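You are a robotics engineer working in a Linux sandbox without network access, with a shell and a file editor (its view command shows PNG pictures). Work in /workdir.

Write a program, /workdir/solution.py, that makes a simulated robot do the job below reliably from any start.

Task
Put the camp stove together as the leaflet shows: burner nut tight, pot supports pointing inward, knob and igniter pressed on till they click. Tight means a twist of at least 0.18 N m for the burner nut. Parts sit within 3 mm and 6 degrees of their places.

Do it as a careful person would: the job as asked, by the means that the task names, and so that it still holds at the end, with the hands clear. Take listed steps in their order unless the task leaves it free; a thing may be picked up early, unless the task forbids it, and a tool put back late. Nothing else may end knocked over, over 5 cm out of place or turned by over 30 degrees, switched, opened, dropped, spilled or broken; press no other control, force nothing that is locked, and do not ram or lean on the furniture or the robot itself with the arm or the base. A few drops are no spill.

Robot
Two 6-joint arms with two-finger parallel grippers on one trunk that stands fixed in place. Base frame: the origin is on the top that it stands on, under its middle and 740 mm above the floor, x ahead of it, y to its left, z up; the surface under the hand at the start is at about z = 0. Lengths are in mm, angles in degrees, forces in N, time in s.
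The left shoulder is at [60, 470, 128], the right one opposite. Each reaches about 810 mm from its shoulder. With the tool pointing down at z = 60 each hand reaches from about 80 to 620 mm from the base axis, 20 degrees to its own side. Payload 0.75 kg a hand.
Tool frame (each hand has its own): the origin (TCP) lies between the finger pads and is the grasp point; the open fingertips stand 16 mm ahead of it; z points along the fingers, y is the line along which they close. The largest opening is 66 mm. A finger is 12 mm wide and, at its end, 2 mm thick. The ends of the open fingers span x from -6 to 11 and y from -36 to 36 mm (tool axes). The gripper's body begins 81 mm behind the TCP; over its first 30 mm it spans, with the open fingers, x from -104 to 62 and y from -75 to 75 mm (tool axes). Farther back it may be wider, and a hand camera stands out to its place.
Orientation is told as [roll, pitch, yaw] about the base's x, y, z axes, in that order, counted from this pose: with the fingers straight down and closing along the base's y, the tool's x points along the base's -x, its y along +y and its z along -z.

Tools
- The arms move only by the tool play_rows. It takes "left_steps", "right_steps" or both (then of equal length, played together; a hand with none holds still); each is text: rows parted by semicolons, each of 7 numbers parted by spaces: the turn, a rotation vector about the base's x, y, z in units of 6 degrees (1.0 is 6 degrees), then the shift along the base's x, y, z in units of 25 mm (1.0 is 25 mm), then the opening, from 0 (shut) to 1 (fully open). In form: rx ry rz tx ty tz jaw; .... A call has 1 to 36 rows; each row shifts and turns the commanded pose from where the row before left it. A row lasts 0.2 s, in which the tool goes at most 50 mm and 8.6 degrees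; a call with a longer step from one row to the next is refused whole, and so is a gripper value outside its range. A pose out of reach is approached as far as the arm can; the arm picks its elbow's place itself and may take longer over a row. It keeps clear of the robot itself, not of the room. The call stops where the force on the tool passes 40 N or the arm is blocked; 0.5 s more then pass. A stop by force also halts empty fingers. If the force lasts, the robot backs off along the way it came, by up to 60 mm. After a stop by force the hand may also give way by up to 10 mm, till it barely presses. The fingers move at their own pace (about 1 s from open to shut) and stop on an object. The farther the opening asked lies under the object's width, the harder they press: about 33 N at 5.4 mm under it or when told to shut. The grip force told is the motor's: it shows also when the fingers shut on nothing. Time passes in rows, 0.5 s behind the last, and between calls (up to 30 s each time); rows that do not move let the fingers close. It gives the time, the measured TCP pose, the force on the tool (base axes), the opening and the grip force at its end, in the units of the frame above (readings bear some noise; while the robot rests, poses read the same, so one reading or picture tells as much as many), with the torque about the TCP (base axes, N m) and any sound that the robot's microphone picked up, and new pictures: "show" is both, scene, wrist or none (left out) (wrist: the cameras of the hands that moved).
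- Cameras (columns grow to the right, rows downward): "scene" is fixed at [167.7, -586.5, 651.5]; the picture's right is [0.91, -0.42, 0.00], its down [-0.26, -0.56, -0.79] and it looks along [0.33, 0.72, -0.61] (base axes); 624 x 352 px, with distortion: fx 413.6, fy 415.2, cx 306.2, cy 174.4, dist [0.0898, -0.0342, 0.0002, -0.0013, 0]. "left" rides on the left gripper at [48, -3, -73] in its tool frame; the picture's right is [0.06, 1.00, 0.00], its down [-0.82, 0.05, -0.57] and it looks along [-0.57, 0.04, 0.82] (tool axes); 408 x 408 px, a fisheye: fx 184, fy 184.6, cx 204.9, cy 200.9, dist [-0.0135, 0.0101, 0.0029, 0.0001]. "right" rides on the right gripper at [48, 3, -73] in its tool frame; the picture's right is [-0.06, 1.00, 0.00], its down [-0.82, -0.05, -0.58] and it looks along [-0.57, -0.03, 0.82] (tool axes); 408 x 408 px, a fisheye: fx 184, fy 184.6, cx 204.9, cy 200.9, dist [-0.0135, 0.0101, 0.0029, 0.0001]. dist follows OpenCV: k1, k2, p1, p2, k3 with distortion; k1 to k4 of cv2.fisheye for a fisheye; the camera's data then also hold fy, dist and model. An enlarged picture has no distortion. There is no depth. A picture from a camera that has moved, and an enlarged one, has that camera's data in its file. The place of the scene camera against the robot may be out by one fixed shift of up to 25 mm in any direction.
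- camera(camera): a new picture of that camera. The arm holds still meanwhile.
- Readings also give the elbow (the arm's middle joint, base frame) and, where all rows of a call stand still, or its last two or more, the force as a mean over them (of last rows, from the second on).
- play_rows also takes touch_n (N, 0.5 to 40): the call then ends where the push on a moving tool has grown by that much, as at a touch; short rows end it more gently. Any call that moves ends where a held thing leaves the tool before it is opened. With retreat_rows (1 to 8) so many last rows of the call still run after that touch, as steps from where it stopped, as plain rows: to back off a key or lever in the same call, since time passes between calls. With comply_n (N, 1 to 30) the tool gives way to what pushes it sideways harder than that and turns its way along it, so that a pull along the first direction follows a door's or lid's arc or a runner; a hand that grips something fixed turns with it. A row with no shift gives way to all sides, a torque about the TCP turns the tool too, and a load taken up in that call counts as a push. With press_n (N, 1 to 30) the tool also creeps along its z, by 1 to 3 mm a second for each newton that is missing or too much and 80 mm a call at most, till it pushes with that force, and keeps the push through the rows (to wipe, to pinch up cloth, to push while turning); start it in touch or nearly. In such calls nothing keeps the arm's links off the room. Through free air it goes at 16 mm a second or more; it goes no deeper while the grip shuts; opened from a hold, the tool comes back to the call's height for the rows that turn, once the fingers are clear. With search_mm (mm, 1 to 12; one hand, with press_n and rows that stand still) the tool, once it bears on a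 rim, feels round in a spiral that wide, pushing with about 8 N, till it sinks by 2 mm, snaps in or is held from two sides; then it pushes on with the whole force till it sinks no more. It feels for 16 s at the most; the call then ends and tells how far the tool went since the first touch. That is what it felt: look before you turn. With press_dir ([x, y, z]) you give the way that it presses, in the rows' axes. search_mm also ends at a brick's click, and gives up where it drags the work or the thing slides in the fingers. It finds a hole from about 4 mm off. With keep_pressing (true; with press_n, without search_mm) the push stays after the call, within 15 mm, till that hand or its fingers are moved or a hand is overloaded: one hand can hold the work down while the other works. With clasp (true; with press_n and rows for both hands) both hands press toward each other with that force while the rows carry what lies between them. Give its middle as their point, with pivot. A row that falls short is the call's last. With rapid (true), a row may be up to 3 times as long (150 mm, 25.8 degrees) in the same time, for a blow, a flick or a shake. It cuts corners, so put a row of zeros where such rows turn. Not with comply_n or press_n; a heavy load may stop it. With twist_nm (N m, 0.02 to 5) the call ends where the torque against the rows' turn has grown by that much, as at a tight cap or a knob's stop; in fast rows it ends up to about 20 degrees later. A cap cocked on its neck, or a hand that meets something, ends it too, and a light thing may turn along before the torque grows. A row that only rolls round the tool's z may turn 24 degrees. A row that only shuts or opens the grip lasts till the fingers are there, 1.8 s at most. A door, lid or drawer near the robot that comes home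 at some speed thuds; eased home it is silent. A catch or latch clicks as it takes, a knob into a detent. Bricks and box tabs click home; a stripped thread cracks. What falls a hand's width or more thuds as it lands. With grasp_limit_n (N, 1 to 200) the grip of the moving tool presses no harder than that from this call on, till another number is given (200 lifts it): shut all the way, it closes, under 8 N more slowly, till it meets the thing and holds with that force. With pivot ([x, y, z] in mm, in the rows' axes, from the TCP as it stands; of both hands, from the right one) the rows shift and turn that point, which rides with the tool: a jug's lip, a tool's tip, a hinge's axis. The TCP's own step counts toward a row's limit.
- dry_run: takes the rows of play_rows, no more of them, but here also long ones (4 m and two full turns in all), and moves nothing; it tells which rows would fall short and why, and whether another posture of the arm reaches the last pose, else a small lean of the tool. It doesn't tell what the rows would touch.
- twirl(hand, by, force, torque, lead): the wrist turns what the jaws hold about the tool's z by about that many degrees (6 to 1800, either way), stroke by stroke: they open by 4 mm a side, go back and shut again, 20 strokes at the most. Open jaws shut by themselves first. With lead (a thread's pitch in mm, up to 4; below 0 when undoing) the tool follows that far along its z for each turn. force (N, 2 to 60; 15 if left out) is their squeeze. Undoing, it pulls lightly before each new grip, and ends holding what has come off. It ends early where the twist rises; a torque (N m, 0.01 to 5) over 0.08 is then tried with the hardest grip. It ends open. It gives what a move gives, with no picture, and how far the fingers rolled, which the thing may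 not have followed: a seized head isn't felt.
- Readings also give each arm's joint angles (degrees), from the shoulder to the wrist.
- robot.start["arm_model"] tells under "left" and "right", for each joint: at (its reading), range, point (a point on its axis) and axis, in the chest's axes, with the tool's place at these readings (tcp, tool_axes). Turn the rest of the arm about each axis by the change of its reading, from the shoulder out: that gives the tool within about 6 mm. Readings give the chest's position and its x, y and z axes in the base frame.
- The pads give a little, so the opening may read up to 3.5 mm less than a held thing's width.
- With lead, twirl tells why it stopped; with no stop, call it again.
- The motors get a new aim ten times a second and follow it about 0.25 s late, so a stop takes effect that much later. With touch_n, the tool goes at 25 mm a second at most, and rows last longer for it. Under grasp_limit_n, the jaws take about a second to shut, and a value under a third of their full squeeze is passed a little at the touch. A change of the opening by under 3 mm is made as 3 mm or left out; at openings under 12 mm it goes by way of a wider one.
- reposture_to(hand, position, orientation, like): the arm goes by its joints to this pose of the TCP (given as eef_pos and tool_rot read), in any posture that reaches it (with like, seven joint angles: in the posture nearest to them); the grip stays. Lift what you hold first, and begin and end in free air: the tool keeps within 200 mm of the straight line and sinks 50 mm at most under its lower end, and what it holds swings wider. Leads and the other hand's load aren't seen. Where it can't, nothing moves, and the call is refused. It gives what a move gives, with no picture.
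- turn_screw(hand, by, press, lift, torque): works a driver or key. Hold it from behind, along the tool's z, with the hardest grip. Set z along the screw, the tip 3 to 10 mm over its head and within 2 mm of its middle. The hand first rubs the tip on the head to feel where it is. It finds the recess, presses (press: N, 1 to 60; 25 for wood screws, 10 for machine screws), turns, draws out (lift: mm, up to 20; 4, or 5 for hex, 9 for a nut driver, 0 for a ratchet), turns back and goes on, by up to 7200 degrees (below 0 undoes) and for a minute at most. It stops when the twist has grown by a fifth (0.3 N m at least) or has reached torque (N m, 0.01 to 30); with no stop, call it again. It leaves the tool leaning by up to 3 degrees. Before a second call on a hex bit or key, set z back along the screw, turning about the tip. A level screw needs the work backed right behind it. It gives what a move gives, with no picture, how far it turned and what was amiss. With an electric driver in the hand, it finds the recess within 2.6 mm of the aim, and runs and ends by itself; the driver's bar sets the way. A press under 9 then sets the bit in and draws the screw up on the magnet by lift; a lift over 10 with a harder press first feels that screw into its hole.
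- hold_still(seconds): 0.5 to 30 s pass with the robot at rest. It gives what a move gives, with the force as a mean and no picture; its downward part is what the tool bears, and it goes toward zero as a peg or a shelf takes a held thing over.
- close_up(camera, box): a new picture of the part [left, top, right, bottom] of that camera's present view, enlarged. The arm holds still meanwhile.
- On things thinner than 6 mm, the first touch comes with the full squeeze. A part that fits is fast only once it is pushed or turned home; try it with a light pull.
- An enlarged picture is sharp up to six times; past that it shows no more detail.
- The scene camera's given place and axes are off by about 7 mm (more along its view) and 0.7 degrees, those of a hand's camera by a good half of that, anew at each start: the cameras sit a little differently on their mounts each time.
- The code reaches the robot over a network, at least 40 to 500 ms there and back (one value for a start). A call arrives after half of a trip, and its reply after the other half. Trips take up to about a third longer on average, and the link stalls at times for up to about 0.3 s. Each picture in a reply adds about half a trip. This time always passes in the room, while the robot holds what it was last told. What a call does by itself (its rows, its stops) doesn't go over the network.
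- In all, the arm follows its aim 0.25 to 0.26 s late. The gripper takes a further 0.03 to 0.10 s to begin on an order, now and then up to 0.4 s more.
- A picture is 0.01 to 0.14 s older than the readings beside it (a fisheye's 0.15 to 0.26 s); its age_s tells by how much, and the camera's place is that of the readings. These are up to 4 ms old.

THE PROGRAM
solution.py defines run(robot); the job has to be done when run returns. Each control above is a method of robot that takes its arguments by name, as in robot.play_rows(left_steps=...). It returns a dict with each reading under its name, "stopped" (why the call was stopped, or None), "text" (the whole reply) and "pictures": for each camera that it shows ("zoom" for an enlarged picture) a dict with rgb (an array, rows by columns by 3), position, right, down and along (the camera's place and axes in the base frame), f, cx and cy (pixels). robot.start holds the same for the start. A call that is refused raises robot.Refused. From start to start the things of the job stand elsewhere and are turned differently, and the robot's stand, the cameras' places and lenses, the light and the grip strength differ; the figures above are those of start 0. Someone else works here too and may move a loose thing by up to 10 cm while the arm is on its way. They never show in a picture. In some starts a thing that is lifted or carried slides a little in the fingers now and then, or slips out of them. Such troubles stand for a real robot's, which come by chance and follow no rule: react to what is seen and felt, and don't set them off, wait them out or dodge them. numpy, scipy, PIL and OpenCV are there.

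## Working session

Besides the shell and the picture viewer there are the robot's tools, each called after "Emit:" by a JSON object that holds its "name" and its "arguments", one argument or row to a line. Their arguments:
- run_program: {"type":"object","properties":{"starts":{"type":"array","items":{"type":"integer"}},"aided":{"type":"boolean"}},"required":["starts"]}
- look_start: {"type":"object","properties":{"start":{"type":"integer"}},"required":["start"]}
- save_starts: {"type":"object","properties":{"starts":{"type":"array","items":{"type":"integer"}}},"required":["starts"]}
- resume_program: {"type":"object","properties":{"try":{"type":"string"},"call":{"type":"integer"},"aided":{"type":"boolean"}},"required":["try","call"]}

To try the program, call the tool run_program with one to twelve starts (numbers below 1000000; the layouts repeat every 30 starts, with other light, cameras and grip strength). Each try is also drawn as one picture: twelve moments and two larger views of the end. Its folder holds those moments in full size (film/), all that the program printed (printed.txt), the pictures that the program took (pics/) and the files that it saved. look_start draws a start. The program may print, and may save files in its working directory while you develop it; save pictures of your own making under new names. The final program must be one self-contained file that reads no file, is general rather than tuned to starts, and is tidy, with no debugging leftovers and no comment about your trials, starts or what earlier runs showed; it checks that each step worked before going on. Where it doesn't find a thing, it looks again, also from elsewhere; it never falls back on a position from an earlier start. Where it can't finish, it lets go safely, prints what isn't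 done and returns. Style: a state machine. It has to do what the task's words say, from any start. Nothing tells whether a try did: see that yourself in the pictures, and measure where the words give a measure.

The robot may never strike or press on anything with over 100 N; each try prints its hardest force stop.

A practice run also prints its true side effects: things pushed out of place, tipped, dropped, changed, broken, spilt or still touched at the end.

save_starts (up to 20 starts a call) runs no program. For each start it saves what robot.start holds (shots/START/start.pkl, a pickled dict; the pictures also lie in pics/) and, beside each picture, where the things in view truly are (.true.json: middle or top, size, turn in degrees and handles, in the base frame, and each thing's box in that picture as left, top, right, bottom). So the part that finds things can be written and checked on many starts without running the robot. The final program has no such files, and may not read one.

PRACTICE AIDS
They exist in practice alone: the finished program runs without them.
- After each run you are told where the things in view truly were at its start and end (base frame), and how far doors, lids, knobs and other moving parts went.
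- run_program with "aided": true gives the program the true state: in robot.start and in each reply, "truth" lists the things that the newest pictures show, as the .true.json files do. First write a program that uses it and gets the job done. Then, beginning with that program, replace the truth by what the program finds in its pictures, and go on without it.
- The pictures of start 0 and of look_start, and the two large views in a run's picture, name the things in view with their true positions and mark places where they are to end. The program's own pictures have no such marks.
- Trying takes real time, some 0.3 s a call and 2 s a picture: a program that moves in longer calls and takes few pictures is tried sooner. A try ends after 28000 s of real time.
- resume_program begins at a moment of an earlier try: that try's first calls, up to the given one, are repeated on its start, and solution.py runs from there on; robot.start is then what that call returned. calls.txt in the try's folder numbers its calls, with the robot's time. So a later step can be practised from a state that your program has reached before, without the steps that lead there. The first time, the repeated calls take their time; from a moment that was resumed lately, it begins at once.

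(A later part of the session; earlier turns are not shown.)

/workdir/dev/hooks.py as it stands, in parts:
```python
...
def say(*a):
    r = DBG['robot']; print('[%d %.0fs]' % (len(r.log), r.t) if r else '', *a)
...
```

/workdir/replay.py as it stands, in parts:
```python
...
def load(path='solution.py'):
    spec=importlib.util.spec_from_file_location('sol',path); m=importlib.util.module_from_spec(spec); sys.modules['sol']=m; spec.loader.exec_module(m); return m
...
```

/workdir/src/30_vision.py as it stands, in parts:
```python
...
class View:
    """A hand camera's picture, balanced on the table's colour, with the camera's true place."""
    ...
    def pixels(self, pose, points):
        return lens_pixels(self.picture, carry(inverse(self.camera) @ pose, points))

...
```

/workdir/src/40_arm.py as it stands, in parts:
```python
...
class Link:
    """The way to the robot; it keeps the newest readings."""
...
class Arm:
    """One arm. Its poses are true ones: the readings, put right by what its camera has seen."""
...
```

Emit:
{"name": "run_program", "arguments": {
  "starts": [30,31,32,33,34,35,36,37,38,42,43,44],
  "aided": true
}}

```text
start 30: the program ran to its end; ended at 88 s after 48 calls; force stops 0; side effects: none; picture: runs/011_start30/film.png
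truly, at the start (base frame, mm): camp stove base middle [452.0, 102.0, 43.0], turned -121.0 degrees; brass air collar middle [229.0, 30.0, 9.0], turned 9.0 degrees; wind guard middle [295.0, 286.0, 7.0], turned -124.0 degrees; copper burner head middle [503.0, -64.0, 12.0], turned -4.0 degrees; flame disc middle [203.0, 301.0, 5.0], turned -80.0 degrees; pot support middle [359.0, -166.0, 43.0], turned 93.0 degrees; pot support middle [363.0, -234.0, 43.0], turned -87.0 degrees; pot support middle [424.0, -162.0, 43.0], turned 93.0 degrees; pot support middle [428.0, -230.0, 43.0], turned -87.0 degrees; burner nut middle [534.0, 325.0, 6.0], turned 3.0 degrees; red gas knob middle [480.0, 349.0, 10.0], turned 175.0 degrees; push igniter middle [302.0, -147.0, 10.0], turned 57.0 degrees; slotted wooden block middle [426.0, -196.0, 10.0], turned -87.0 degrees; leaflet middle [715.0, 51.0, 133.0], turned -90.0 degrees
truly, at the end (base frame, mm): camp stove base middle [452.0, 102.0, 43.0], turned -121.0 degrees; brass air collar middle [229.0, 30.0, 9.0], turned 9.0 degrees; wind guard middle [295.0, 286.0, 7.0], turned -124.0 degrees; copper burner head middle [503.0, -64.0, 12.0], turned -4.0 degrees; flame disc middle [203.0, 301.0, 5.0], turned -80.0 degrees; pot support middle [359.0, -166.0, 43.0], turned 93.0 degrees; pot support middle [363.0, -234.0, 43.0], turned -87.0 degrees; pot support middle [424.0, -162.0, 43.0], turned 93.0 degrees; pot support middle [428.0, -230.0, 43.0], turned -87.0 degrees; burner nut middle [534.0, 325.0, 6.0], turned 3.0 degrees; red gas knob middle [480.0, 349.0, 10.0], turned 175.0 degrees; push igniter middle [302.0, -147.0, 10.0], turned 57.0 degrees; slotted wooden block middle [426.0, -196.0, 10.0], turned -87.0 degrees
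[2 3s] fingers True
[4 7s] fingers True
[20 23s] left share 0.91 235 res 0.2 [ 0.   -0.22  0.74  0.59  3.05 -0.07 -0.01  0.04 -0.    0.   -0.   -0.01] [ 463.     97.76 -116.99]
[22 27s] left share 0.82 213 res 0.9 [-0.    0.1   0.19  0.86  3.3   3.39 -0.06  0.1   0.05 -0.1   0.01 -0.04] [ 461.61   93.24 -120.56]
[24 33s] left share 0.92 233 res 0.6 [-0.    0.01  0.3   0.8   3.16  3.43 -0.09  0.21  0.05 -0.28  0.19 -0.03] [ 461.71   92.96 -120.56]
[26 41s] left share 0.91 205 res 0.3 [-0.    0.03  0.29  0.8   3.15  3.44 -0.1   0.21  0.05 -0.21  0.18 -0.03] [ 461.72   92.84 -120.56]
[41 65s] right share 0.88 231 res 0.2 [ 2.52 -0.01  0.44 -3.01  0.12 -1.84  0.05 -0.01 -0.03  0.02  0.01  0.  ] [ 460.78   91.77 -120.79]
[43 69s] right share 0.76 200 res 1.1 [ 2.11  0.55 -0.42 -3.07  0.22 -3.07  0.1   0.08 -0.05 -0.16  0.06 -0.04] [ 463.77   94.7  -119.99]
[45 74s] right share 0.82 206 res 0.8 [ 2.05  0.31 -0.15 -2.98 -0.25 -3.2   0.18  0.54 -0.05 -0.07  0.06 -0.01] [ 463.98   94.93 -119.97]
[47 83s] right share 0.87 205 res 0.7 [ 2.01  0.32 -0.19 -2.94 -0.23 -3.28  0.17  0.58 -0.05  0.04  0.08 -0.02] [ 463.97   94.9  -119.92]
cpu 7 s

start 31: the program ran to its end; ended at 84 s after 47 calls; force stops 0; side effects: none; picture: runs/011_start31/film.png
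truly, at the start (base frame, mm): camp stove base middle [371.0, -90.0, 43.0], turned 98.0 degrees; brass air collar middle [421.0, 230.0, 9.0], turned -23.0 degrees; wind guard middle [367.0, 101.0, 7.0], turned -114.0 degrees; copper burner head middle [578.0, -150.0, 12.0], turned -117.0 degrees; flame disc middle [468.0, 142.0, 5.0], turned 157.0 degrees; pot support middle [368.0, -285.0, 43.0], turned 86.0 degrees; pot support middle [364.0, -353.0, 43.0], turned -94.0 degrees; pot support middle [433.0, -289.0, 43.0], turned 86.0 degrees; pot support middle [429.0, -357.0, 43.0], turned -94.0 degrees; burner nut middle [487.0, 81.0, 6.0], turned -171.0 degrees; red gas knob middle [568.0, 158.0, 10.0], turned -53.0 degrees; push igniter middle [274.0, -286.0, 10.0], turned -55.0 degrees; slotted wooden block middle [431.0, -323.0, 10.0], turned -94.0 degrees
truly, at the end (base frame, mm): camp stove base middle [371.0, -90.0, 43.0], turned 98.0 degrees; brass air collar middle [421.0, 230.0, 9.0], turned -23.0 degrees; wind guard middle [367.0, 101.0, 7.0], turned -114.0 degrees; copper burner head middle [578.0, -150.0, 12.0], turned -117.0 degrees; flame disc middle [468.0, 142.0, 5.0], turned 157.0 degrees; pot support middle [368.0, -285.0, 43.0], turned 86.0 degrees; pot support middle [364.0, -353.0, 43.0], turned -94.0 degrees; pot support middle [433.0, -289.0, 43.0], turned 86.0 degrees; pot support middle [429.0, -357.0, 43.0], turned -94.0 degrees; burner nut middle [487.0, 81.0, 6.0], turned -171.0 degrees; red gas knob middle [568.0, 158.0, 10.0], turned -53.0 degrees; push igniter middle [274.0, -286.0, 10.0], turned -55.0 degrees; slotted wooden block middle [431.0, -323.0, 10.0], turned -94.0 degrees
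[2 4s] fingers True
[4 7s] fingers True
[21 22s] left share 0.90 206 res 0.2 [-0.    0.05 -0.38 -4.09 -1.09  0.09  0.05 -0.02  0.    0.    0.    0.  ] [346.73 -98.16 100.38]
[23 26s] left share 0.89 234 res 0.7 [-0.   -0.1  -0.14 -3.81 -0.93  3.59  0.25 -0.    0.05 -0.06  0.01 -0.03] [ 339.63 -100.92   96.86]
[25 31s] left share 0.87 210 res 0.3 [ 0.   -0.1  -0.14 -3.74 -0.91  3.45  0.27 -0.03  0.05  0.19  0.08 -0.04] [ 340.23 -100.19   96.98]
[27 40s] left share 0.88 226 res 0.6 [ 0.   -0.08 -0.18 -3.75 -0.84  3.49  0.3  -0.06  0.05  0.34  0.26 -0.05] [339.95 -99.92  96.93]
[40 61s] right share 0.96 229 res 0.2 [-0.29  0.31 -0.63 -0.48 -1.26  2.15  0.03 -0.01  0.04 -0.02  0.03  0.  ] [355.8  -91.93  98.61]
[42 66s] right share 0.74 187 res 0.8 [-0.03 -0.33  0.34 -0.56 -1.52  2.85 -0.12 -0.05  0.04  0.04 -0.04 -0.  ] [352.23 -93.54  98.12]
[44 71s] right share 0.92 238 res 0.5 [ 0.01 -0.23  0.18 -0.58 -1.22  2.92 -0.15 -0.27  0.04  0.06 -0.1  -0.02] [351.86 -93.82  98.12]
[46 80s] right share 0.92 215 res 0.5 [ 0.06 -0.21  0.15 -0.62 -1.16  3.02 -0.13 -0.32  0.05  0.15 -0.06 -0.02] [351.64 -93.9   98.08]
cpu 7 s

start 32: the program ran to its end; ended at 114 s after 51 calls; force stops 0; side effects: none; picture: runs/011_start32/film.png
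truly, at the start (base frame, mm): camp stove base middle [187.0, 17.0, 43.0], turned 15.0 degrees; brass air collar middle [365.0, 101.0, 9.0], turned -91.0 degrees; wind guard middle [369.0, -20.0, 7.0], turned 4.0 degrees; copper burner head middle [286.0, 281.0, 12.0], turned -141.0 degrees; flame disc middle [108.0, 177.0, 5.0], turned -1.0 degrees; pot support middle [227.0, -205.0, 43.0], turned 92.0 degrees; pot support middle [230.0, -273.0, 43.0], turned -88.0 degrees; pot support middle [292.0, -203.0, 43.0], turned 92.0 degrees; pot support middle [295.0, -271.0, 43.0], turned -88.0 degrees; burner nut middle [381.0, 161.0, 6.0], turned 7.0 degrees; red gas knob middle [432.0, 102.0, 10.0], turned -153.0 degrees; push igniter middle [525.0, -208.0, 10.0], turned -114.0 degrees; slotted wooden block middle [294.0, -237.0, 10.0], turned -88.0 degrees; leaflet middle [596.0, 72.0, 133.0], turned -85.0 degrees
truly, at the end (base frame, mm): camp stove base middle [187.0, 17.0, 43.0], turned 15.0 degrees; brass air collar middle [365.0, 101.0, 9.0], turned -91.0 degrees; wind guard middle [369.0, -20.0, 7.0], turned 4.0 degrees; copper burner head middle [286.0, 281.0, 12.0], turned -141.0 degrees; flame disc middle [108.0, 177.0, 5.0], turned -1.0 degrees; pot support middle [227.0, -205.0, 43.0], turned 92.0 degrees; pot support middle [230.0, -273.0, 43.0], turned -88.0 degrees; pot support middle [292.0, -203.0, 43.0], turned 92.0 degrees; pot support middle [295.0, -271.0, 43.0], turned -88.0 degrees; burner nut middle [381.0, 161.0, 6.0], turned 7.0 degrees; red gas knob middle [432.0, 102.0, 10.0], turned -153.0 degrees; push igniter middle [525.0, -208.0, 10.0], turned -114.0 degrees; slotted wooden block middle [294.0, -237.0, 10.0], turned -88.0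 degrees
[2 3s] fingers True
[4 8s] fingers True
[24 36s] left share 0.97 257 res 0.1 [ 0.   -0.22  0.2   1.81  1.11 -0.03 -0.03  0.02 -0.    0.    0.   -0.  ] [180.67  44.23  18.36]
[26 41s] left share 0.90 238 res 0.9 [-0.    0.06 -0.21  2.09  1.25  2.2   0.14  0.03  0.04 -0.02  0.   -0.01] [182.42  43.6   16.1 ]
[28 47s] left share 0.92 225 res 0.6 [ 0.    0.09 -0.28  2.05  1.57  2.15  0.08 -0.24  0.03 -0.64  0.18 -0.  ] [182.46  43.68  16.17]
[30 57s] left share 0.92 229 res 0.5 [ 0.    0.12 -0.3   2.02  1.61  2.25  0.09 -0.29  0.03 -0.56  0.31 -0.01] [182.25  43.83  16.08]
[44 87s] right share 0.94 246 res 0.1 [ 0.46  0.83 -0.99 -0.38 -1.93  0.51  0.02 -0.01  0.01 -0.05  0.02  0.  ] [183.75  44.09  16.32]
[46 92s] right share 0.74 185 res 1.1 [ 1.01 -0.09  0.58 -0.54 -2.63  1.41 -0.13  0.07  0.02 -0.24  0.07 -0.03] [179.39  42.08  15.87]
[48 99s] right share 0.93 208 res 0.7 [ 1.1  -0.07  0.51 -0.7  -2.51  1.58 -0.27  0.03  0.03  0.    0.13 -0.05] [178.96  41.72  15.86]
[50 108s] right share 0.91 233 res 0.7 [ 1.17 -0.13  0.6  -0.77 -2.56  1.68 -0.31  0.    0.03  0.02  0.3  -0.06] [178.55  41.44  15.84]
cpu 7 s

start 33: the program ran to its end; ended at 91 s after 50 calls; force stops 0; side effects: none; picture: runs/011_start33/film.png
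truly, at the start (base frame, mm): camp stove base middle [209.0, 90.0, 43.0], turned 94.0 degrees; brass air collar middle [280.0, 333.0, 9.0], turned -36.0 degrees; wind guard middle [404.0, 417.0, 7.0], turned 68.0 degrees; copper burner head middle [403.0, 141.0, 12.0], turned -111.0 degrees; flame disc middle [251.0, 433.0, 5.0], turned 56.0 degrees; pot support middle [232.0, -125.0, 43.0], turned 93.0 degrees; pot support middle [235.0, -193.0, 43.0], turned -87.0 degrees; pot support middle [297.0, -122.0, 43.0], turned 93.0 degrees; pot support middle [300.0, -190.0, 43.0], turned -87.0 degrees; burner nut middle [288.0, 222.0, 6.0], turned 60.0 degrees; red gas knob middle [374.0, 230.0, 10.0], turned -91.0 degrees; push igniter middle [61.0, -229.0, 10.0], turned 74.0 degrees; slotted wooden block middle [298.0, -156.0, 10.0], turned -87.0 degrees; leaflet middle [571.0, 70.0, 133.0], turned -93.0 degrees
truly, at the end (base frame, mm): camp stove base middle [209.0, 90.0, 43.0], turned 94.0 degrees; brass air collar middle [280.0, 333.0, 9.0], turned -36.0 degrees; wind guard middle [404.0, 417.0, 7.0], turned 68.0 degrees; copper burner head middle [403.0, 141.0, 12.0], turned -111.0 degrees; flame disc middle [251.0, 433.0, 5.0], turned 56.0 degrees; pot support middle [232.0, -125.0, 43.0], turned 93.0 degrees; pot support middle [235.0, -193.0, 43.0], turned -87.0 degrees; pot support middle [297.0, -122.0, 43.0], turned 93.0 degrees; pot support middle [300.0, -190.0, 43.0], turned -87.0 degrees; burner nut middle [288.0, 222.0, 6.0], turned 60.0 degrees; red gas knob middle [374.0, 230.0, 10.0], turned -91.0 degrees; push igniter middle [61.0, -229.0, 10.0], turned 74.0 degrees; slotted wooden block middle [298.0, -156.0, 10.0], turned -87.0 degrees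; spare gas cartridge middle [600.0, -420.0, 51.0], turned -69.0 degrees
[2 2s] fingers True
[4 7s] fingers True
[26 26s] left share 0.96 227 res 0.1 [-0.   -0.01  0.08 -2.23  0.34  0.02  0.04  0.01  0.    0.   -0.   -0.  ] [178.11  84.26  94.8 ]
[28 30s] left share 0.83 191 res 0.7 [ 0.   -0.24  0.39 -2.11  0.38  1.16  0.13  0.01  0.02 -0.02 -0.01 -0.03] [178.1   85.87  93.65]
[30 35s] left share 0.94 212 res 0.4 [ 0.   -0.28  0.45 -2.02  0.23  0.98  0.18  0.12  0.02  0.17  0.25 -0.03] [178.98  86.05  93.8 ]
[32 44s] left share 0.93 239 res 0.3 [ 0.   -0.27  0.43 -1.99  0.24  0.95  0.2   0.13  0.02  0.22  0.31 -0.03] [179.07  86.12  93.82]
[43 68s] right share 0.87 180 res 0.4 [-0.28 -0.91  0.62  2.43 -1.12 -0.7  -0.05 -0.07 -0.01  0.09 -0.02  0.01] [184.98  88.33  94.67]
[45 72s] right share 0.75 191 res 1.2 [-0.24 -0.57 -0.01  2.25 -0.88 -0.62 -0.26 -0.1  -0.01  0.17 -0.1  -0.01] [185.99  89.66  94.63]
[47 78s] right share 0.89 219 res 0.7 [-0.41 -0.51 -0.05  2.34 -0.9  -0.84 -0.23 -0.13 -0.02  0.04  0.18 -0.  ] [186.62  90.07  94.7 ]
[49 86s] right share 0.91 158 res 0.3 [-0.39 -0.5  -0.08  2.34 -0.85 -0.81 -0.2  -0.15 -0.02  0.02  0.24 -0.  ] [186.47  90.    94.68]
cpu 8 s

start 34: the program ran to its end; ended at 94 s after 48 calls; force stops 0; side effects: none; picture: runs/011_start34/film.png
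truly, at the start (base frame, mm): camp stove base middle [209.0, 118.0, 43.0], turned 28.0 degrees; brass air collar middle [329.0, 310.0, 9.0], turned 175.0 degrees; wind guard middle [450.0, 282.0, 7.0], turned -58.0 degrees; copper burner head middle [383.0, 76.0, 12.0], turned -50.0 degrees; flame disc middle [303.0, 385.0, 5.0], turned 165.0 degrees; pot support middle [359.0, -141.0, 43.0], turned 76.0 degrees; pot support middle [343.0, -207.0, 43.0], turned -104.0 degrees; pot support middle [423.0, -156.0, 43.0], turned 76.0 degrees; pot support middle [407.0, -222.0, 43.0], turned -104.0 degrees; burner nut middle [616.0, 339.0, 6.0], turned 18.0 degrees; red gas knob middle [445.0, 358.0, 10.0], turned -44.0 degrees; push igniter middle [324.0, -56.0, 10.0], turned -8.0 degrees; slotted wooden block middle [415.0, -189.0, 10.0], turned -104.0 degrees
truly, at the end (base frame, mm): camp stove base middle [209.0, 118.0, 43.0], turned 28.0 degrees; brass air collar middle [329.0, 310.0, 9.0], turned 175.0 degrees; wind guard middle [450.0, 282.0, 7.0], turned -58.0 degrees; copper burner head middle [383.0, 76.0, 12.0], turned -50.0 degrees; flame disc middle [303.0, 385.0, 5.0], turned 165.0 degrees; pot support middle [359.0, -141.0, 43.0], turned 76.0 degrees; pot support middle [343.0, -207.0, 43.0], turned -104.0 degrees; pot support middle [423.0, -156.0, 43.0], turned 76.0 degrees; pot support middle [407.0, -222.0, 43.0], turned -104.0 degrees; burner nut middle [616.0, 339.0, 6.0], turned 18.0 degrees; red gas knob middle [445.0, 358.0, 10.0], turned -44.0 degrees; push igniter middle [324.0, -56.0, 10.0], turned -8.0 degrees; slotted wooden block middle [415.0, -189.0, 10.0], turned -104.0 degrees
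[2 3s] fingers True
[4 7s] fingers True
[22 26s] left share 0.98 258 res 0.1 [-0.    0.08  0.13 -1.96  0.4   0.01  0.03  0.01  0.    0.   -0.   -0.  ] [193.37 134.75  30.6 ]
[24 30s] left share 0.90 232 res 0.5 [-0.    0.15  0.05 -1.82  0.62  3.16  0.06  0.01  0.05 -0.01 -0.   -0.02] [193.76 135.21  27.38]
[26 36s] left share 0.93 222 res 0.5 [-0.    0.12  0.07 -1.77  0.6   3.24  0.13  0.04  0.05  0.04 -0.43 -0.02] [193.2  135.24  27.27]
[28 44s] left share 0.92 235 res 0.5 [-0.    0.1   0.07 -1.81  0.62  3.31  0.12  0.03  0.05  0.19 -0.41 -0.02] [192.85 135.32  27.22]
[41 70s] right share 0.80 190 res 0.1 [-0.77 -0.54  0.9   1.07  1.2   0.02 -0.03  0.    0.    0.04 -0.01 -0.  ] [195.93 136.71  27.75]
[43 75s] right share 0.60 157 res 1.0 [-0.72 -0.31  0.53  1.02  1.29  0.15 -0.09 -0.06  0.    0.18 -0.08  0.01] [196.12 137.59  27.63]
[45 80s] right share 0.84 212 res 0.2 [-0.67 -0.3   0.51  0.98  1.31  0.22 -0.11 -0.07  0.01  0.25 -0.17  0.01] [195.99 137.48  27.61]
[47 89s] right share 0.88 202 res 0.5 [-0.67 -0.26  0.43  1.    1.38  0.22 -0.08 -0.08  0.01  0.33 -0.2   0.01] [195.98 137.53  27.6 ]
cpu 6 s

start 35: the program ran to its end; ended at 103 s after 51 calls; force stops 0; side effects: none; picture: runs/011_start35/film.png
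truly, at the start (base frame, mm): camp stove base middle [407.0, -100.0, 43.0], turned -90.0 degrees; brass air collar middle [364.0, -234.0, 9.0], turned 141.0 degrees; wind guard middle [418.0, 197.0, 7.0], turned -142.0 degrees; copper burner head middle [389.0, 105.0, 12.0], turned 18.0 degrees; flame disc middle [251.0, 12.0, 5.0], turned 44.0 degrees; pot support middle [400.0, -319.0, 43.0], turned 93.0 degrees; pot support middle [404.0, -387.0, 43.0], turned -87.0 degrees; pot support middle [465.0, -316.0, 43.0], turned 93.0 degrees; pot support middle [469.0, -384.0, 43.0], turned -87.0 degrees; burner nut middle [441.0, 28.0, 6.0], turned -142.0 degrees; red gas knob middle [552.0, -2.0, 10.0], turned 76.0 degrees; push igniter middle [434.0, -230.0, 10.0], turned 102.0 degrees; slotted wooden block middle [467.0, -350.0, 10.0], turned -87.0 degrees; leaflet middle [699.0, -135.0, 133.0], turned -88.0 degrees
truly, at the end (base frame, mm): camp stove base middle [407.0, -100.0, 43.0], turned -90.0 degrees; brass air collar middle [364.0, -234.0, 9.0], turned 141.0 degrees; wind guard middle [418.0, 197.0, 7.0], turned -142.0 degrees; copper burner head middle [389.0, 105.0, 12.0], turned 18.0 degrees; flame disc middle [251.0, 12.0, 5.0], turned 44.0 degrees; pot support middle [400.0, -319.0, 43.0], turned 93.0 degrees; pot support middle [404.0, -387.0, 43.0], turned -87.0 degrees; pot support middle [465.0, -316.0, 43.0], turned 93.0 degrees; pot support middle [469.0, -384.0, 43.0], turned -87.0 degrees; burner nut middle [441.0, 28.0, 6.0], turned -142.0 degrees; red gas knob middle [552.0, -2.0, 10.0], turned 76.0 degrees; push igniter middle [434.0, -230.0, 10.0], turned 102.0 degrees; slotted wooden block middle [467.0, -350.0, 10.0], turned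 -87.0 degrees
[2 4s] fingers True
[4 8s] fingers True
[20 29s] left share 0.89 233 res 0.1 [-0.   -0.13 -0.   -2.31  0.2   0.02  0.04  0.    0.    0.   -0.   -0.  ] [ 430.15 -101.62  -87.45]
[22 33s] left share 0.80 210 res 0.6 [ 0.   -0.31  0.29 -2.27  0.22  2.98 -0.02  0.03  0.04 -0.06  0.01 -0.03] [ 421.36 -106.39  -90.48]
[24 39s] left share 0.78 190 res 1.0 [-0.   -0.22  0.1  -2.44  0.57  3.11 -0.21 -0.17  0.04  0.06  0.34 -0.05] [ 420.71 -106.08  -90.56]
[26 48s] left share 0.87 159 res 0.7 [ 0.   -0.19  0.04 -2.44  0.65  3.17 -0.17 -0.2   0.04  0.3   0.52 -0.06] [ 420.25 -105.94  -90.62]
[44 77s] right share 0.95 243 res 0.3 [-1.74 -0.24  0.18  3.18  2.62  4.19 -0.03  0.06  0.05 -0.03  0.03 -0.01] [ 425.88 -102.45  -89.97]
[46 82s] right share 0.82 195 res 3.5 [-1.55  0.09 -0.43  2.87  3.01  4.47 -0.45  0.09  0.06 -0.14 -0.09 -0.06] [ 426.39 -101.67  -90.12]
[48 88s] right share 0.95 232 res 0.7 [-1.64  0.05 -0.36  2.98  2.75  4.36 -0.35  0.27  0.05  0.33  0.01 -0.06] [ 426.59 -101.57  -90.09]
[50 97s] right share 0.95 243 res 0.5 [-1.64  0.05 -0.38  2.99  2.81  4.39 -0.31  0.26  0.05  0.31  0.05 -0.06] [ 426.45 -101.65  -90.1 ]
cpu 7 s

start 36: the program ran to its end; ended at 109 s after 51 calls; force stops 0; side effects: none; picture: runs/011_start36/film.png
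truly, at the start (base frame, mm): camp stove base middle [320.0, -22.0, 43.0], turned -89.0 degrees; brass air collar middle [83.0, 107.0, 9.0], turned 147.0 degrees; wind guard middle [325.0, 135.0, 7.0], turned 6.0 degrees; copper burner head middle [182.0, 195.0, 12.0], turned 1.0 degrees; flame disc middle [134.0, 10.0, 5.0], turned -2.0 degrees; pot support middle [266.0, -215.0, 43.0], turned 96.0 degrees; pot support middle [273.0, -282.0, 43.0], turned -84.0 degrees; pot support middle [330.0, -207.0, 43.0], turned 96.0 degrees; pot support middle [338.0, -275.0, 43.0], turned -84.0 degrees; burner nut middle [340.0, 273.0, 6.0], turned 68.0 degrees; red gas knob middle [410.0, 239.0, 10.0], turned -68.0 degrees; push igniter middle [359.0, -132.0, 10.0], turned -167.0 degrees; leaflet middle [583.0, 125.0, 133.0], turned -85.0 degrees; slotted wooden block middle [334.0, -241.0, 10.0], turned -84.0 degrees
truly, at the end (base frame, mm): camp stove base middle [320.0, -22.0, 43.0], turned -89.0 degrees; brass air collar middle [83.0, 107.0, 9.0], turned 147.0 degrees; wind guard middle [325.0, 135.0, 7.0], turned 6.0 degrees; copper burner head middle [182.0, 195.0, 12.0], turned 1.0 degrees; flame disc middle [134.0, 10.0, 5.0], turned -2.0 degrees; pot support middle [266.0, -215.0, 43.0], turned 96.0 degrees; pot support middle [273.0, -282.0, 43.0], turned -84.0 degrees; pot support middle [330.0, -207.0, 43.0], turned 96.0 degrees; pot support middle [338.0, -275.0, 43.0], turned -84.0 degrees; burner nut middle [340.0, 273.0, 6.0], turned 68.0 degrees; red gas knob middle [410.0, 239.0, 10.0], turned -68.0 degrees; push igniter middle [359.0, -132.0, 10.0], turned -167.0 degrees; slotted wooden block middle [334.0, -241.0, 10.0], turned -84.0 degrees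; spare gas cartridge middle [650.0, -520.0, 51.0], turned -69.0 degrees
[2 3s] fingers True
[4 8s] fingers True
[24 33s] left share 0.91 224 res 0.2 [ 0.    0.34 -0.12  3.87 -0.84 -0.07 -0.05 -0.02 -0.   -0.   -0.    0.  ] [361.14  -8.96 -85.51]
[26 38s] left share 0.84 205 res 0.7 [ 0.    0.5  -0.4   3.75 -0.85  2.07 -0.23  0.02  0.03 -0.05 -0.   -0.01] [358.99 -12.01 -87.76]
[28 44s] left share 0.97 208 res 0.5 [-0.    0.5  -0.41  3.59 -0.87  2.12 -0.38  0.07  0.03 -0.09  0.38 -0.  ] [359.11 -12.28 -87.77]
[30 53s] left share 0.94 232 res 0.6 [ 0.    0.42 -0.29  3.56 -0.97  2.11 -0.42  0.1   0.03 -0.14  0.49 -0.  ] [359.02 -12.   -87.75]
[44 82s] right share 0.90 220 res 0.1 [ 0.82  0.13 -0.31 -1.73 -0.74 -1.    0.03 -0.01 -0.02 -0.01 -0.    0.  ] [345.   -20.43 -89.46]
[46 87s] right share 0.76 170 res 1.2 [ 0.9  -0.1   0.12 -1.76 -0.88 -0.97  0.04 -0.04 -0.02  0.06  0.07  0.04] [343.8  -21.48 -89.42]
[48 93s] right share 0.91 224 res 0.6 [ 0.77 -0.17  0.21 -1.62 -1.   -1.18  0.13  0.03 -0.02 -0.05  0.33  0.06] [344.07 -21.32 -89.38]
[50 103s] right share 0.96 245 res 0.8 [ 0.75 -0.16  0.16 -1.56 -0.95 -1.22  0.17  0.06 -0.02 -0.01  0.34  0.06] [344.06 -21.34 -89.37]
cpu 7 s

start 37: the program ran to its end; ended at 97 s after 49 calls; force stops 0; side effects: none; picture: runs/011_start37/film.png
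truly, at the start (base frame, mm): camp stove base middle [306.0, -94.0, 43.0], turned -94.0 degrees; brass air collar middle [309.0, 49.0, 9.0], turned 26.0 degrees; wind guard middle [333.0, 138.0, 7.0], turned 26.0 degrees; copper burner head middle [135.0, -133.0, 12.0], turned 136.0 degrees; flame disc middle [230.0, 88.0, 5.0], turned 89.0 degrees; pot support middle [242.0, -294.0, 43.0], turned 69.0 degrees; pot support middle [218.0, -358.0, 43.0], turned -111.0 degrees; pot support middle [303.0, -317.0, 43.0], turned 69.0 degrees; pot support middle [279.0, -381.0, 43.0], turned -111.0 degrees; burner nut middle [469.0, -146.0, 6.0], turned -164.0 degrees; red gas knob middle [383.0, 57.0, 10.0], turned 9.0 degrees; push igniter middle [478.0, -58.0, 10.0], turned -37.0 degrees; slotted wooden block middle [291.0, -349.0, 10.0], turned -111.0 degrees
truly, at the end (base frame, mm): camp stove base middle [306.0, -94.0, 43.0], turned -94.0 degrees; brass air collar middle [309.0, 49.0, 9.0], turned 26.0 degrees; wind guard middle [333.0, 138.0, 7.0], turned 26.0 degrees; copper burner head middle [135.0, -133.0, 12.0], turned 136.0 degrees; flame disc middle [230.0, 88.0, 5.0], turned 89.0 degrees; pot support middle [242.0, -294.0, 43.0], turned 69.0 degrees; pot support middle [218.0, -358.0, 43.0], turned -111.0 degrees; pot support middle [303.0, -317.0, 43.0], turned 69.0 degrees; pot support middle [279.0, -381.0, 43.0], turned -111.0 degrees; burner nut middle [469.0, -146.0, 6.0], turned -164.0 degrees; red gas knob middle [383.0, 57.0, 10.0], turned 9.0 degrees; push igniter middle [478.0, -58.0, 10.0], turned -37.0 degrees; slotted wooden block middle [291.0, -349.0, 10.0], turned -111.0 degrees
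[2 2s] fingers True
[4 6s] fingers True
[20 26s] left share 0.90 216 res 0.2 [ 0.    0.27 -0.52 -2.26 -1.98  0.05  0.04 -0.03  0.    0.    0.    0.01] [ 328.89 -101.96  -95.49]
[22 30s] left share 0.81 197 res 0.7 [-0.   -0.04  0.02 -2.14 -2.34 -0.39  0.16 -0.01 -0.01 -0.05  0.   -0.02] [ 330.29 -100.89  -95.01]
[24 36s] left share 0.88 233 res 0.7 [ 0.   -0.03  0.02 -2.27 -2.5  -0.18  0.08  0.15 -0.    0.5  -0.23 -0.03] [ 329.09 -101.25  -95.22]
[26 45s] left share 0.87 190 res 0.4 [ 0.   -0.05  0.03 -2.25 -2.51 -0.27  0.07  0.17 -0.    0.61 -0.25 -0.03] [ 329.26 -101.03  -95.13]
[42 72s] right share 0.97 255 res 0.2 [-0.    0.53 -0.49 -1.63 -1.01  1.54  0.04 -0.01  0.03 -0.02  0.03  0.  ] [337.32 -97.25 -94.27]
[44 77s] right share 0.86 220 res 0.8 [ 0.16  0.01  0.31 -1.59 -1.15  2.05  0.12 -0.01  0.03 -0.03  0.03 -0.01] [334.11 -98.79 -94.61]
[46 83s] right share 0.97 252 res 0.3 [ 0.18  0.03  0.29 -1.63 -1.17  2.07  0.09  0.03  0.03  0.17  0.03 -0.02] [334.04 -98.82 -94.62]
[48 92s] right share 0.96 248 res 0.6 [ 0.22  0.05  0.27 -1.67 -1.15  2.14  0.08 -0.01  0.03  0.29  0.08 -0.03] [333.88 -98.89 -94.64]
cpu 7 s

start 38: the program ran to its end; ended at 81 s after 49 calls; force stops 0; side effects: none; picture: runs/011_start38/film.png
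truly, at the start (base frame, mm): camp stove base middle [379.0, -108.0, 43.0], turned -177.0 degrees; brass air collar middle [435.0, 83.0, 9.0], turned -53.0 degrees; wind guard middle [271.0, 268.0, 7.0], turned -15.0 degrees; copper burner head middle [213.0, -200.0, 12.0], turned -122.0 degrees; flame disc middle [106.0, 117.0, 5.0], turned -140.0 degrees; pot support middle [195.0, -354.0, 43.0], turned 116.0 degrees; pot support middle [225.0, -415.0, 43.0], turned -64.0 degrees; pot support middle [254.0, -325.0, 43.0], turned 116.0 degrees; pot support middle [284.0, -386.0, 43.0], turned -64.0 degrees; burner nut middle [469.0, 208.0, 6.0], turned -103.0 degrees; red gas knob middle [528.0, 113.0, 10.0], turned -73.0 degrees; push igniter middle [178.0, -72.0, 10.0], turned -100.0 degrees; slotted wooden block middle [269.0, -355.0, 10.0], turned -64.0 degrees; leaflet middle [656.0, -177.0, 133.0], turned -94.0 degrees; spare gas cartridge middle [700.0, -620.0, 51.0], turned -69.0 degrees
truly, at the end (base frame, mm): camp stove base middle [379.0, -108.0, 43.0], turned -177.0 degrees; brass air collar middle [435.0, 83.0, 9.0], turned -53.0 degrees; wind guard middle [271.0, 268.0, 7.0], turned -15.0 degrees; copper burner head middle [213.0, -200.0, 12.0], turned -122.0 degrees; flame disc middle [106.0, 117.0, 5.0], turned -140.0 degrees; pot support middle [195.0, -354.0, 43.0], turned 116.0 degrees; pot support middle [225.0, -415.0, 43.0], turned -64.0 degrees; pot support middle [254.0, -325.0, 43.0], turned 116.0 degrees; pot support middle [284.0, -386.0, 43.0], turned -64.0 degrees; burner nut middle [469.0, 208.0, 6.0], turned -103.0 degrees; red gas knob middle [528.0, 113.0, 10.0], turned -73.0 degrees; push igniter middle [178.0, -72.0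, 10.0], turned -100.0 degrees; slotted wooden block middle [269.0, -355.0, 10.0], turned -64.0 degrees
[2 4s] fingers True
[4 6s] fingers True
[22 21s] left share 0.88 231 res 0.1 [ 0.   -0.02  0.13  1.21  0.36 -0.03 -0.02  0.01 -0.    0.    0.   -0.  ] [ 382.24 -128.2  -176.28]
[24 24s] left share 0.83 218 res 0.6 [ 0.   -0.03  0.17  1.19  0.34  0.18 -0.06 -0.02  0.    0.06 -0.    0.02] [ 381.3  -128.39 -176.47]
[26 29s] left share 0.80 185 res 0.9 [-0.   -0.01  0.06  1.11  0.63  0.2  -0.15 -0.18  0.   -0.02  0.15  0.01] [ 381.02 -127.9  -176.49]
[28 38s] left share 0.84 222 res 1.0 [-0.   -0.03  0.12  1.15  0.56  0.08 -0.15 -0.15 -0.    0.04  0.41 -0.  ] [ 381.59 -127.27 -176.35]
[42 59s] right share 0.97 242 res 0.3 [-0.94 -0.66  0.8   2.12  1.98 -2.32 -0.06  0.01 -0.04  0.04 -0.05 -0.  ] [ 373.13 -131.56 -177.22]
[44 63s] right share 0.79 195 res 0.7 [-0.93 -0.31  0.23  2.06  2.15 -2.4  -0.17  0.05 -0.04  0.01 -0.1  -0.03] [ 374.84 -130.5  -177.11]
[46 68s] right share 0.89 218 res 0.5 [-1.02 -0.28  0.18  2.14  2.21 -2.53 -0.13  0.01 -0.04  0.18  0.1  -0.03] [ 374.72 -130.61 -177.1 ]
[48 77s] right share 0.94 247 res 0.4 [-1.06 -0.29  0.18  2.18  2.21 -2.58 -0.12  0.03 -0.04  0.11  0.19 -0.03] [ 374.67 -130.66 -177.1 ]
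cpu 7 s

start 42: the program ran to its end; ended at 81 s after 46 calls; force stops 0; side effects: none; picture: runs/011_start42/film.png
truly, at the start (base frame, mm): camp stove base middle [432.0, -54.0, 43.0], turned 179.0 degrees; brass air collar middle [569.0, -20.0, 9.0], turned -2.0 degrees; wind guard middle [323.0, 218.0, 7.0], turned 83.0 degrees; copper burner head middle [566.0, 58.0, 12.0], turned -170.0 degrees; flame disc middle [484.0, 141.0, 5.0], turned -154.0 degrees; pot support middle [328.0, -250.0, 43.0], turned 99.0 degrees; pot support middle [339.0, -317.0, 43.0], turned -81.0 degrees; pot support middle [392.0, -240.0, 43.0], turned 99.0 degrees; pot support middle [403.0, -307.0, 43.0], turned -81.0 degrees; burner nut middle [484.0, 294.0, 6.0], turned 122.0 degrees; red gas knob middle [313.0, -38.0, 10.0], turned 101.0 degrees; push igniter middle [564.0, -191.0, 10.0], turned 67.0 degrees; slotted wooden block middle [397.0, -273.0, 10.0], turned -81.0 degrees; leaflet middle [724.0, 65.0, 133.0], turned -93.0 degrees
truly, at the end (base frame, mm): camp stove base middle [432.0, -54.0, 43.0], turned 179.0 degrees; brass air collar middle [569.0, -20.0, 9.0], turned -2.0 degrees; wind guard middle [323.0, 218.0, 7.0], turned 83.0 degrees; copper burner head middle [566.0, 58.0, 12.0], turned -170.0 degrees; flame disc middle [484.0, 141.0, 5.0], turned -154.0 degrees; pot support middle [328.0, -250.0, 43.0], turned 99.0 degrees; pot support middle [339.0, -317.0, 43.0], turned -81.0 degrees; pot support middle [403.0, -307.0, 43.0], turned -81.0 degrees; burner nut middle [484.0, 294.0, 6.0], turned 122.0 degrees; red gas knob middle [313.0, -38.0, 10.0], turned 101.0 degrees; push igniter middle [564.0, -191.0, 10.0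], turned 67.0 degrees; slotted wooden block middle [397.0, -273.0, 10.0], turned -81.0 degrees
[2 3s] fingers True
[4 7s] fingers True
[20 20s] left share 0.89 220 res 0.1 [-0.   -0.26  0.12 -0.16  0.72 -0.01  0.    0.01 -0.    0.   -0.   -0.  ] [433.61 -72.73 180.45]
[22 25s] left share 0.81 214 res 1.0 [ 0.   -0.06 -0.14  0.27  0.72  1.54  0.32 -0.01  0.03  0.04 -0.    0.01] [432.15 -75.05 178.91]
[24 30s] left share 0.90 200 res 0.8 [-0.   -0.05 -0.18  0.14  0.84  1.8   0.25 -0.08  0.03 -0.45 -0.26  0.02] [430.78 -76.28 178.67]
[26 38s] left share 0.91 239 res 0.4 [ 0.   -0.06 -0.15  0.11  0.8   1.84  0.24 -0.08  0.03 -0.49 -0.33  0.02] [430.61 -76.52 178.64]
[39 58s] right share 0.92 224 res 0.2 [-0.34  0.39 -0.93  2.2  -1.82  3.47 -0.02 -0.01  0.05 -0.03  0.04  0.  ] [438.87 -70.96 179.61]
[41 63s] right share 0.75 197 res 0.7 [-0.25 -0.19  0.01  2.18 -2.17  3.84 -0.06 -0.02  0.05 -0.03 -0.   -0.02] [436.82 -72.21 179.29]
[43 68s] right share 0.95 201 res 0.5 [-0.28 -0.23  0.06  2.33 -2.22  3.78  0.07  0.01  0.05  0.1  -0.21 -0.03] [436.67 -72.36 179.3 ]
[45 76s] right share 0.93 205 res 0.3 [-0.29 -0.24  0.08  2.33 -2.2   3.79  0.07 -0.    0.05  0.07 -0.12 -0.03] [436.53 -72.48 179.29]
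cpu 6 s

start 43: the program ran to its end; ended at 97 s after 50 calls; force stops 0; side effects: none; picture: runs/011_start43/film.png
truly, at the start (base frame, mm): camp stove base middle [451.0, 7.0, 43.0], turned -162.0 degrees; brass air collar middle [296.0, -91.0, 9.0], turned -132.0 degrees; wind guard middle [284.0, 110.0, 7.0], turned -17.0 degrees; copper burner head middle [186.0, 136.0, 12.0], turned -172.0 degrees; flame disc middle [484.0, 225.0, 5.0], turned 49.0 degrees; pot support middle [286.0, -265.0, 43.0], turned 94.0 degrees; pot support middle [291.0, -333.0, 43.0], turned -86.0 degrees; pot support middle [351.0, -261.0, 43.0], turned 94.0 degrees; pot support middle [356.0, -328.0, 43.0], turned -86.0 degrees; burner nut middle [567.0, 175.0, 6.0], turned 92.0 degrees; red gas knob middle [268.0, 266.0, 10.0], turned -131.0 degrees; push igniter middle [500.0, -210.0, 10.0], turned -65.0 degrees; slotted wooden block middle [353.0, -294.0, 10.0], turned -86.0 degrees; leaflet middle [711.0, 9.0, 133.0], turned -91.0 degrees
truly, at the end (base frame, mm): camp stove base middle [451.0, 7.0, 43.0], turned -162.0 degrees; brass air collar middle [296.0, -91.0, 9.0], turned -132.0 degrees; wind guard middle [284.0, 110.0, 7.0], turned -17.0 degrees; copper burner head middle [186.0, 136.0, 12.0], turned -172.0 degrees; flame disc middle [484.0, 225.0, 5.0], turned 49.0 degrees; pot support middle [286.0, -265.0, 43.0], turned 94.0 degrees; pot support middle [291.0, -333.0, 43.0], turned -86.0 degrees; pot support middle [351.0, -261.0, 43.0], turned 94.0 degrees; pot support middle [356.0, -328.0, 43.0], turned -86.0 degrees; burner nut middle [567.0, 175.0, 6.0], turned 92.0 degrees; red gas knob middle [268.0, 266.0, 10.0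], turned -131.0 degrees; push igniter middle [500.0, -210.0, 10.0], turned -65.0 degrees; slotted wooden block middle [353.0, -294.0, 10.0], turned -86.0 degrees
[2 3s] fingers True
[4 7s] fingers True
[22 28s] left share 0.87 222 res 0.1 [-0.   -0.27  0.16 -1.55  0.86  0.    0.03  0.02  0.    0.   -0.   -0.  ] [ 448.79  -20.71 -163.19]
[24 33s] left share 0.85 225 res 0.5 [-0.   -0.05 -0.17 -1.48  0.81 -0.99  0.14  0.05 -0.02 -0.07  0.   -0.03] [ 452.41  -20.46 -162.16]
[26 38s] left share 0.90 213 res 0.5 [-0.    0.03 -0.3  -1.57  1.03 -0.99  0.04 -0.11 -0.02 -0.06  0.26 -0.04] [ 452.44  -20.15 -162.14]
[28 47s] left share 0.88 220 res 1.0 [-0.    0.02 -0.26 -1.56  1.02 -1.02  0.06 -0.14 -0.02  0.02  0.58 -0.06] [ 452.38  -19.62 -162.12]
[43 73s] right share 0.92 229 res 0.5 [-1.84 -0.63  0.28  5.38 -1.07 -3.54 -0.09 -0.06 -0.05  0.07 -0.07  0.01] [ 461.5   -11.88 -161.13]
[45 78s] right share 0.81 213 res 1.3 [-1.64 -0.3  -0.26  5.09 -1.07 -3.24 -0.41 -0.05 -0.04  0.08 -0.24 -0.02] [ 463.09   -9.99 -161.26]
[47 83s] right share 0.90 210 res 0.7 [-1.75 -0.23 -0.34  5.33 -1.   -3.44 -0.22 -0.13 -0.05  0.11 -0.28 -0.03] [ 463.23   -9.91 -161.22]
[49 92s] right share 0.90 233 res 0.6 [-1.77 -0.26 -0.31  5.33 -0.94 -3.43 -0.21 -0.15 -0.05  0.01 -0.11 -0.04] [ 462.95  -10.16 -161.24]
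cpu 7 s

start 44: the program ran to its end; ended at 95 s after 48 calls; force stops 0; side effects: none; picture: runs/011_start44/film.png
truly, at the start (base frame, mm): camp stove base middle [210.0, 95.0, 43.0], turned -73.0 degrees; brass air collar middle [533.0, 144.0, 9.0], turned -86.0 degrees; wind guard middle [493.0, 405.0, 7.0], turned -117.0 degrees; copper burner head middle [387.0, 252.0, 12.0], turned -47.0 degrees; flame disc middle [459.0, 154.0, 5.0], turned 80.0 degrees; pot support middle [329.0, -152.0, 43.0], turned 63.0 degrees; pot support middle [299.0, -213.0, 43.0], turned -117.0 degrees; pot support middle [387.0, -181.0, 43.0], turned 63.0 degrees; pot support middle [357.0, -242.0, 43.0], turned -117.0 degrees; burner nut middle [597.0, -1.0, 6.0], turned 116.0 degrees; red gas knob middle [547.0, 265.0, 10.0], turned -115.0 degrees; push igniter middle [370.0, -44.0, 10.0], turned 111.0 degrees; slotted wooden block middle [372.0, -212.0, 10.0], turned -117.0 degrees; leaflet middle [733.0, 24.0, 133.0], turned -89.0 degrees
truly, at the end (base frame, mm): camp stove base middle [210.0, 95.0, 43.0], turned -73.0 degrees; brass air collar middle [533.0, 144.0, 9.0], turned -86.0 degrees; wind guard middle [493.0, 405.0, 7.0], turned -117.0 degrees; copper burner head middle [387.0, 252.0, 12.0], turned -47.0 degrees; flame disc middle [459.0, 154.0, 5.0], turned 80.0 degrees; pot support middle [329.0, -152.0, 43.0], turned 63.0 degrees; pot support middle [299.0, -213.0, 43.0], turned -117.0 degrees; pot support middle [387.0, -181.0, 43.0], turned 63.0 degrees; pot support middle [357.0, -242.0, 43.0], turned -117.0 degrees; burner nut middle [597.0, -1.0, 6.0], turned 116.0 degrees; red gas knob middle [547.0, 265.0, 10.0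], turned -115.0 degrees; push igniter middle [370.0, -44.0, 10.0], turned 111.0 degrees; slotted wooden block middle [372.0, -212.0, 10.0], turned -117.0 degrees
[2 3s] fingers True
[4 7s] fingers True
[22 26s] left share 0.94 248 res 0.2 [ 0.    0.35 -0.3   1.31 -2.45  0.03 -0.02 -0.04  0.    0.   -0.    0.01] [243.78 104.09 -73.02]
[24 30s] left share 0.88 214 res 0.4 [-0.    0.25 -0.17  1.37 -2.51 -0.38  0.03 -0.03 -0.01 -0.01 -0.   -0.  ] [243.88 104.41 -72.58]
[26 36s] left share 0.94 211 res 0.5 [-0.    0.32 -0.24  1.47 -2.5  -0.56  0.08 -0.03 -0.01  0.36  0.13 -0.01] [244.55 104.85 -72.44]
[28 45s] left share 0.95 246 res 0.3 [-0.    0.33 -0.26  1.51 -2.53 -0.64  0.09  0.   -0.01  0.39  0.17 -0.01] [244.75 104.87 -72.37]
[41 71s] right share 0.88 204 res 0.2 [-0.45  0.49 -0.4  -1.53  0.31  0.66  0.03  0.03  0.01 -0.05  0.   -0.  ] [238.78 101.77 -73.28]
[43 75s] right share 0.65 146 res 0.4 [-0.23 -0.05  0.49 -1.43 -0.07  1.24  0.09  0.03  0.02 -0.08  0.01 -0.02] [236.66 100.7  -73.61]
[45 81s] right share 0.82 178 res 0.6 [-0.2   0.03  0.37 -1.42  0.11  1.27  0.09 -0.09  0.02  0.17 -0.11 -0.04] [236.24 100.31 -73.63]
[47 90s] right share 0.95 231 res 0.4 [-0.16  0.02  0.38 -1.44  0.13  1.33  0.09 -0.1   0.02  0.23 -0.03 -0.04] [236.04 100.15 -73.64]
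cpu 7 s
```

```bash
cd /workdir
cat > sv.py <<'E'
import pickle,glob,sys,numpy as np,cv2
from replay import load
np.set_printoptions(precision=2,suppress=True,linewidth=170)
import subprocess; src=''.join(open(f).read() for f in sorted(glob.glob('src/*.py'))); open('t/cur.py','w').write(src); S=load('t/cur.py')
class R:
    def __init__(s,start): s.start=start
def scenes(pattern='runs/011_start*'):
    for run in sorted(glob.glob(pattern)):
        d=pickle.load(open(run+'/views.pkl','rb')); st=pickle.load(open(run+'/log.pkl','rb'))['start']
        link=S.Link(R(st)); arms={s:S.Arm(link,s) for s in ('left','right')}
        for a,(o,m) in zip(arms.values(),d['cal']): a.offsets,a.mount=o,m
        views=[]
        for side,pic,wood,w,th in d['views']:
            arms[side].wood=wood; v=S.View(pic,arms[side]); v.th=th; views.append(v)
        yield run,views,d['truth'],d['stove']
E
cat > t/m1.py <<'E'
from sv import *
X,Y=np.meshgrid(np.arange(760,-120,-2.),np.arange(620,-620,-2.),indexing='ij')
for run,views,truth,stove in scenes('runs/011_start36'):
    ims=[]
    for v in views:
        if v.th: continue
        P=np.stack([X,Y,0*X+0],-1); u=v.pixels(np.eye(4),P).astype(np.float32)
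        im=cv2.remap(v.colour,u[...,0],u[...,1],cv2.INTER_LINEAR); ims.append(np.clip(im*200,0,255).astype(np.uint8)[...,::-1])
    cv2.imwrite('t/a.png',np.vstack([np.hstack([ims[i],ims[i+4]]) for i in (1,2,3)]))
E
PYTHONPATH=. python3 t/m1.py
```

```text
Traceback (most recent call last):
  File "/workdir/t/m1.py", line 1, in <module>
    from sv import *
  File "/workdir/sv.py", line 1, in <module>
    import pickle,glob,sys,numpy as np,cv2
ModuleNotFoundError: No module named 'cv2'
```

View /workdir/t/a.png

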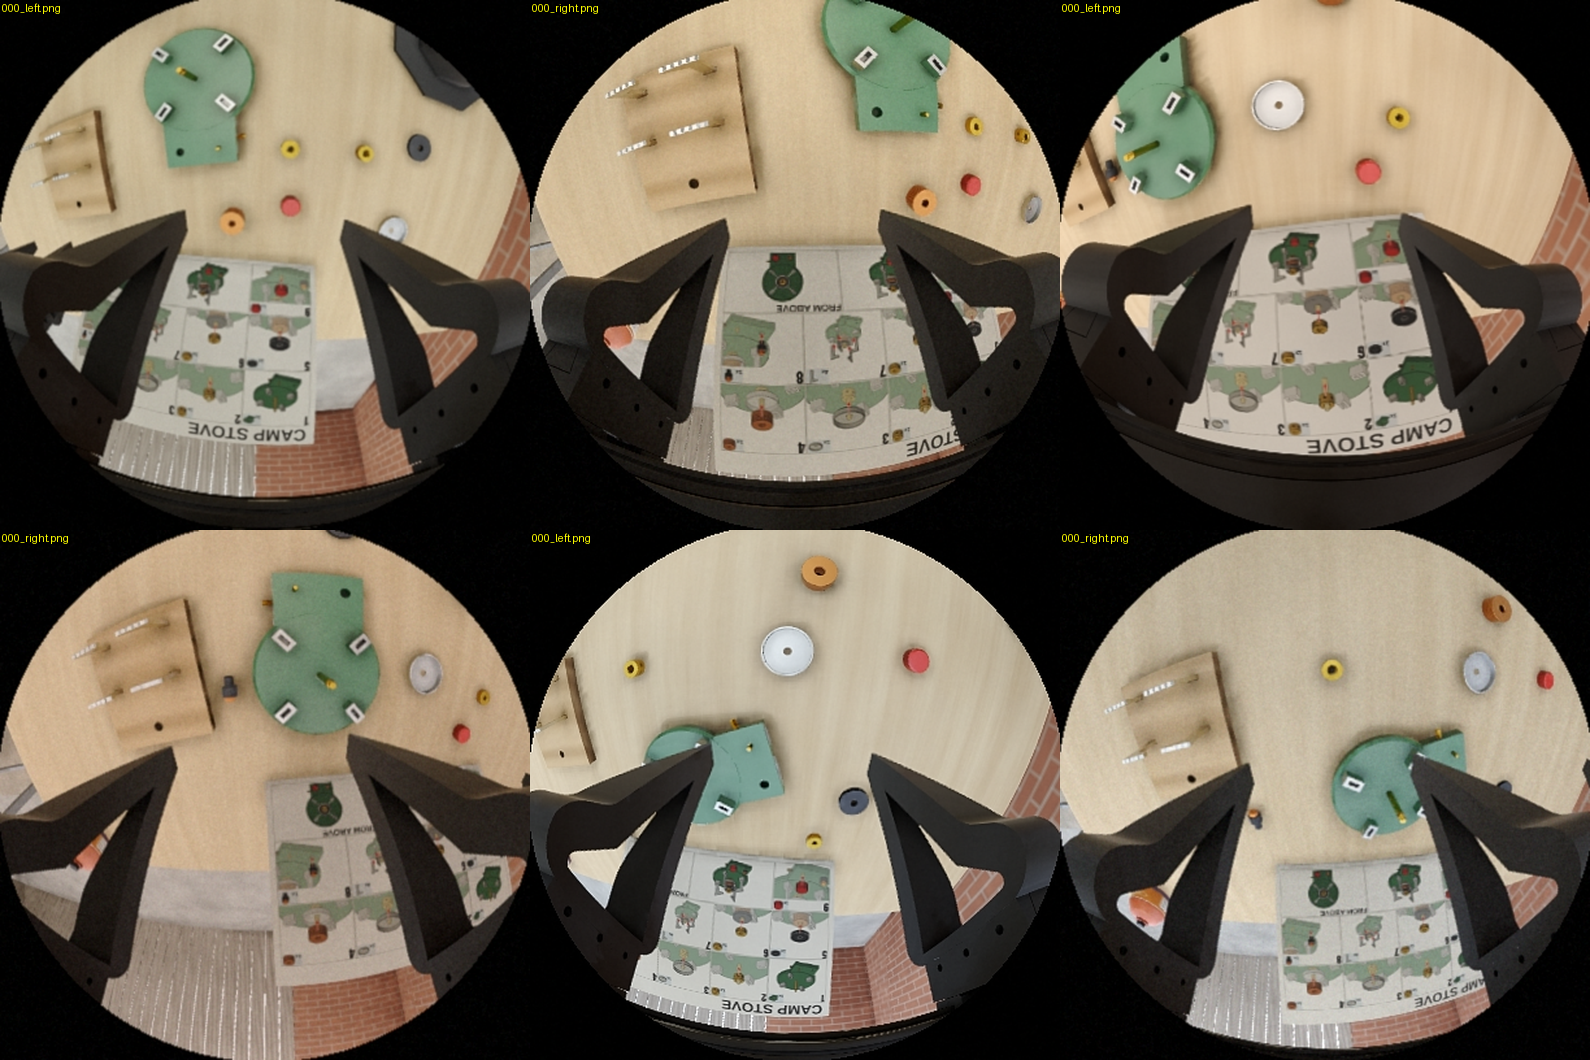

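```bash
cd /workdir && python3 - < t/m1.py
```

```text
(no output)
```

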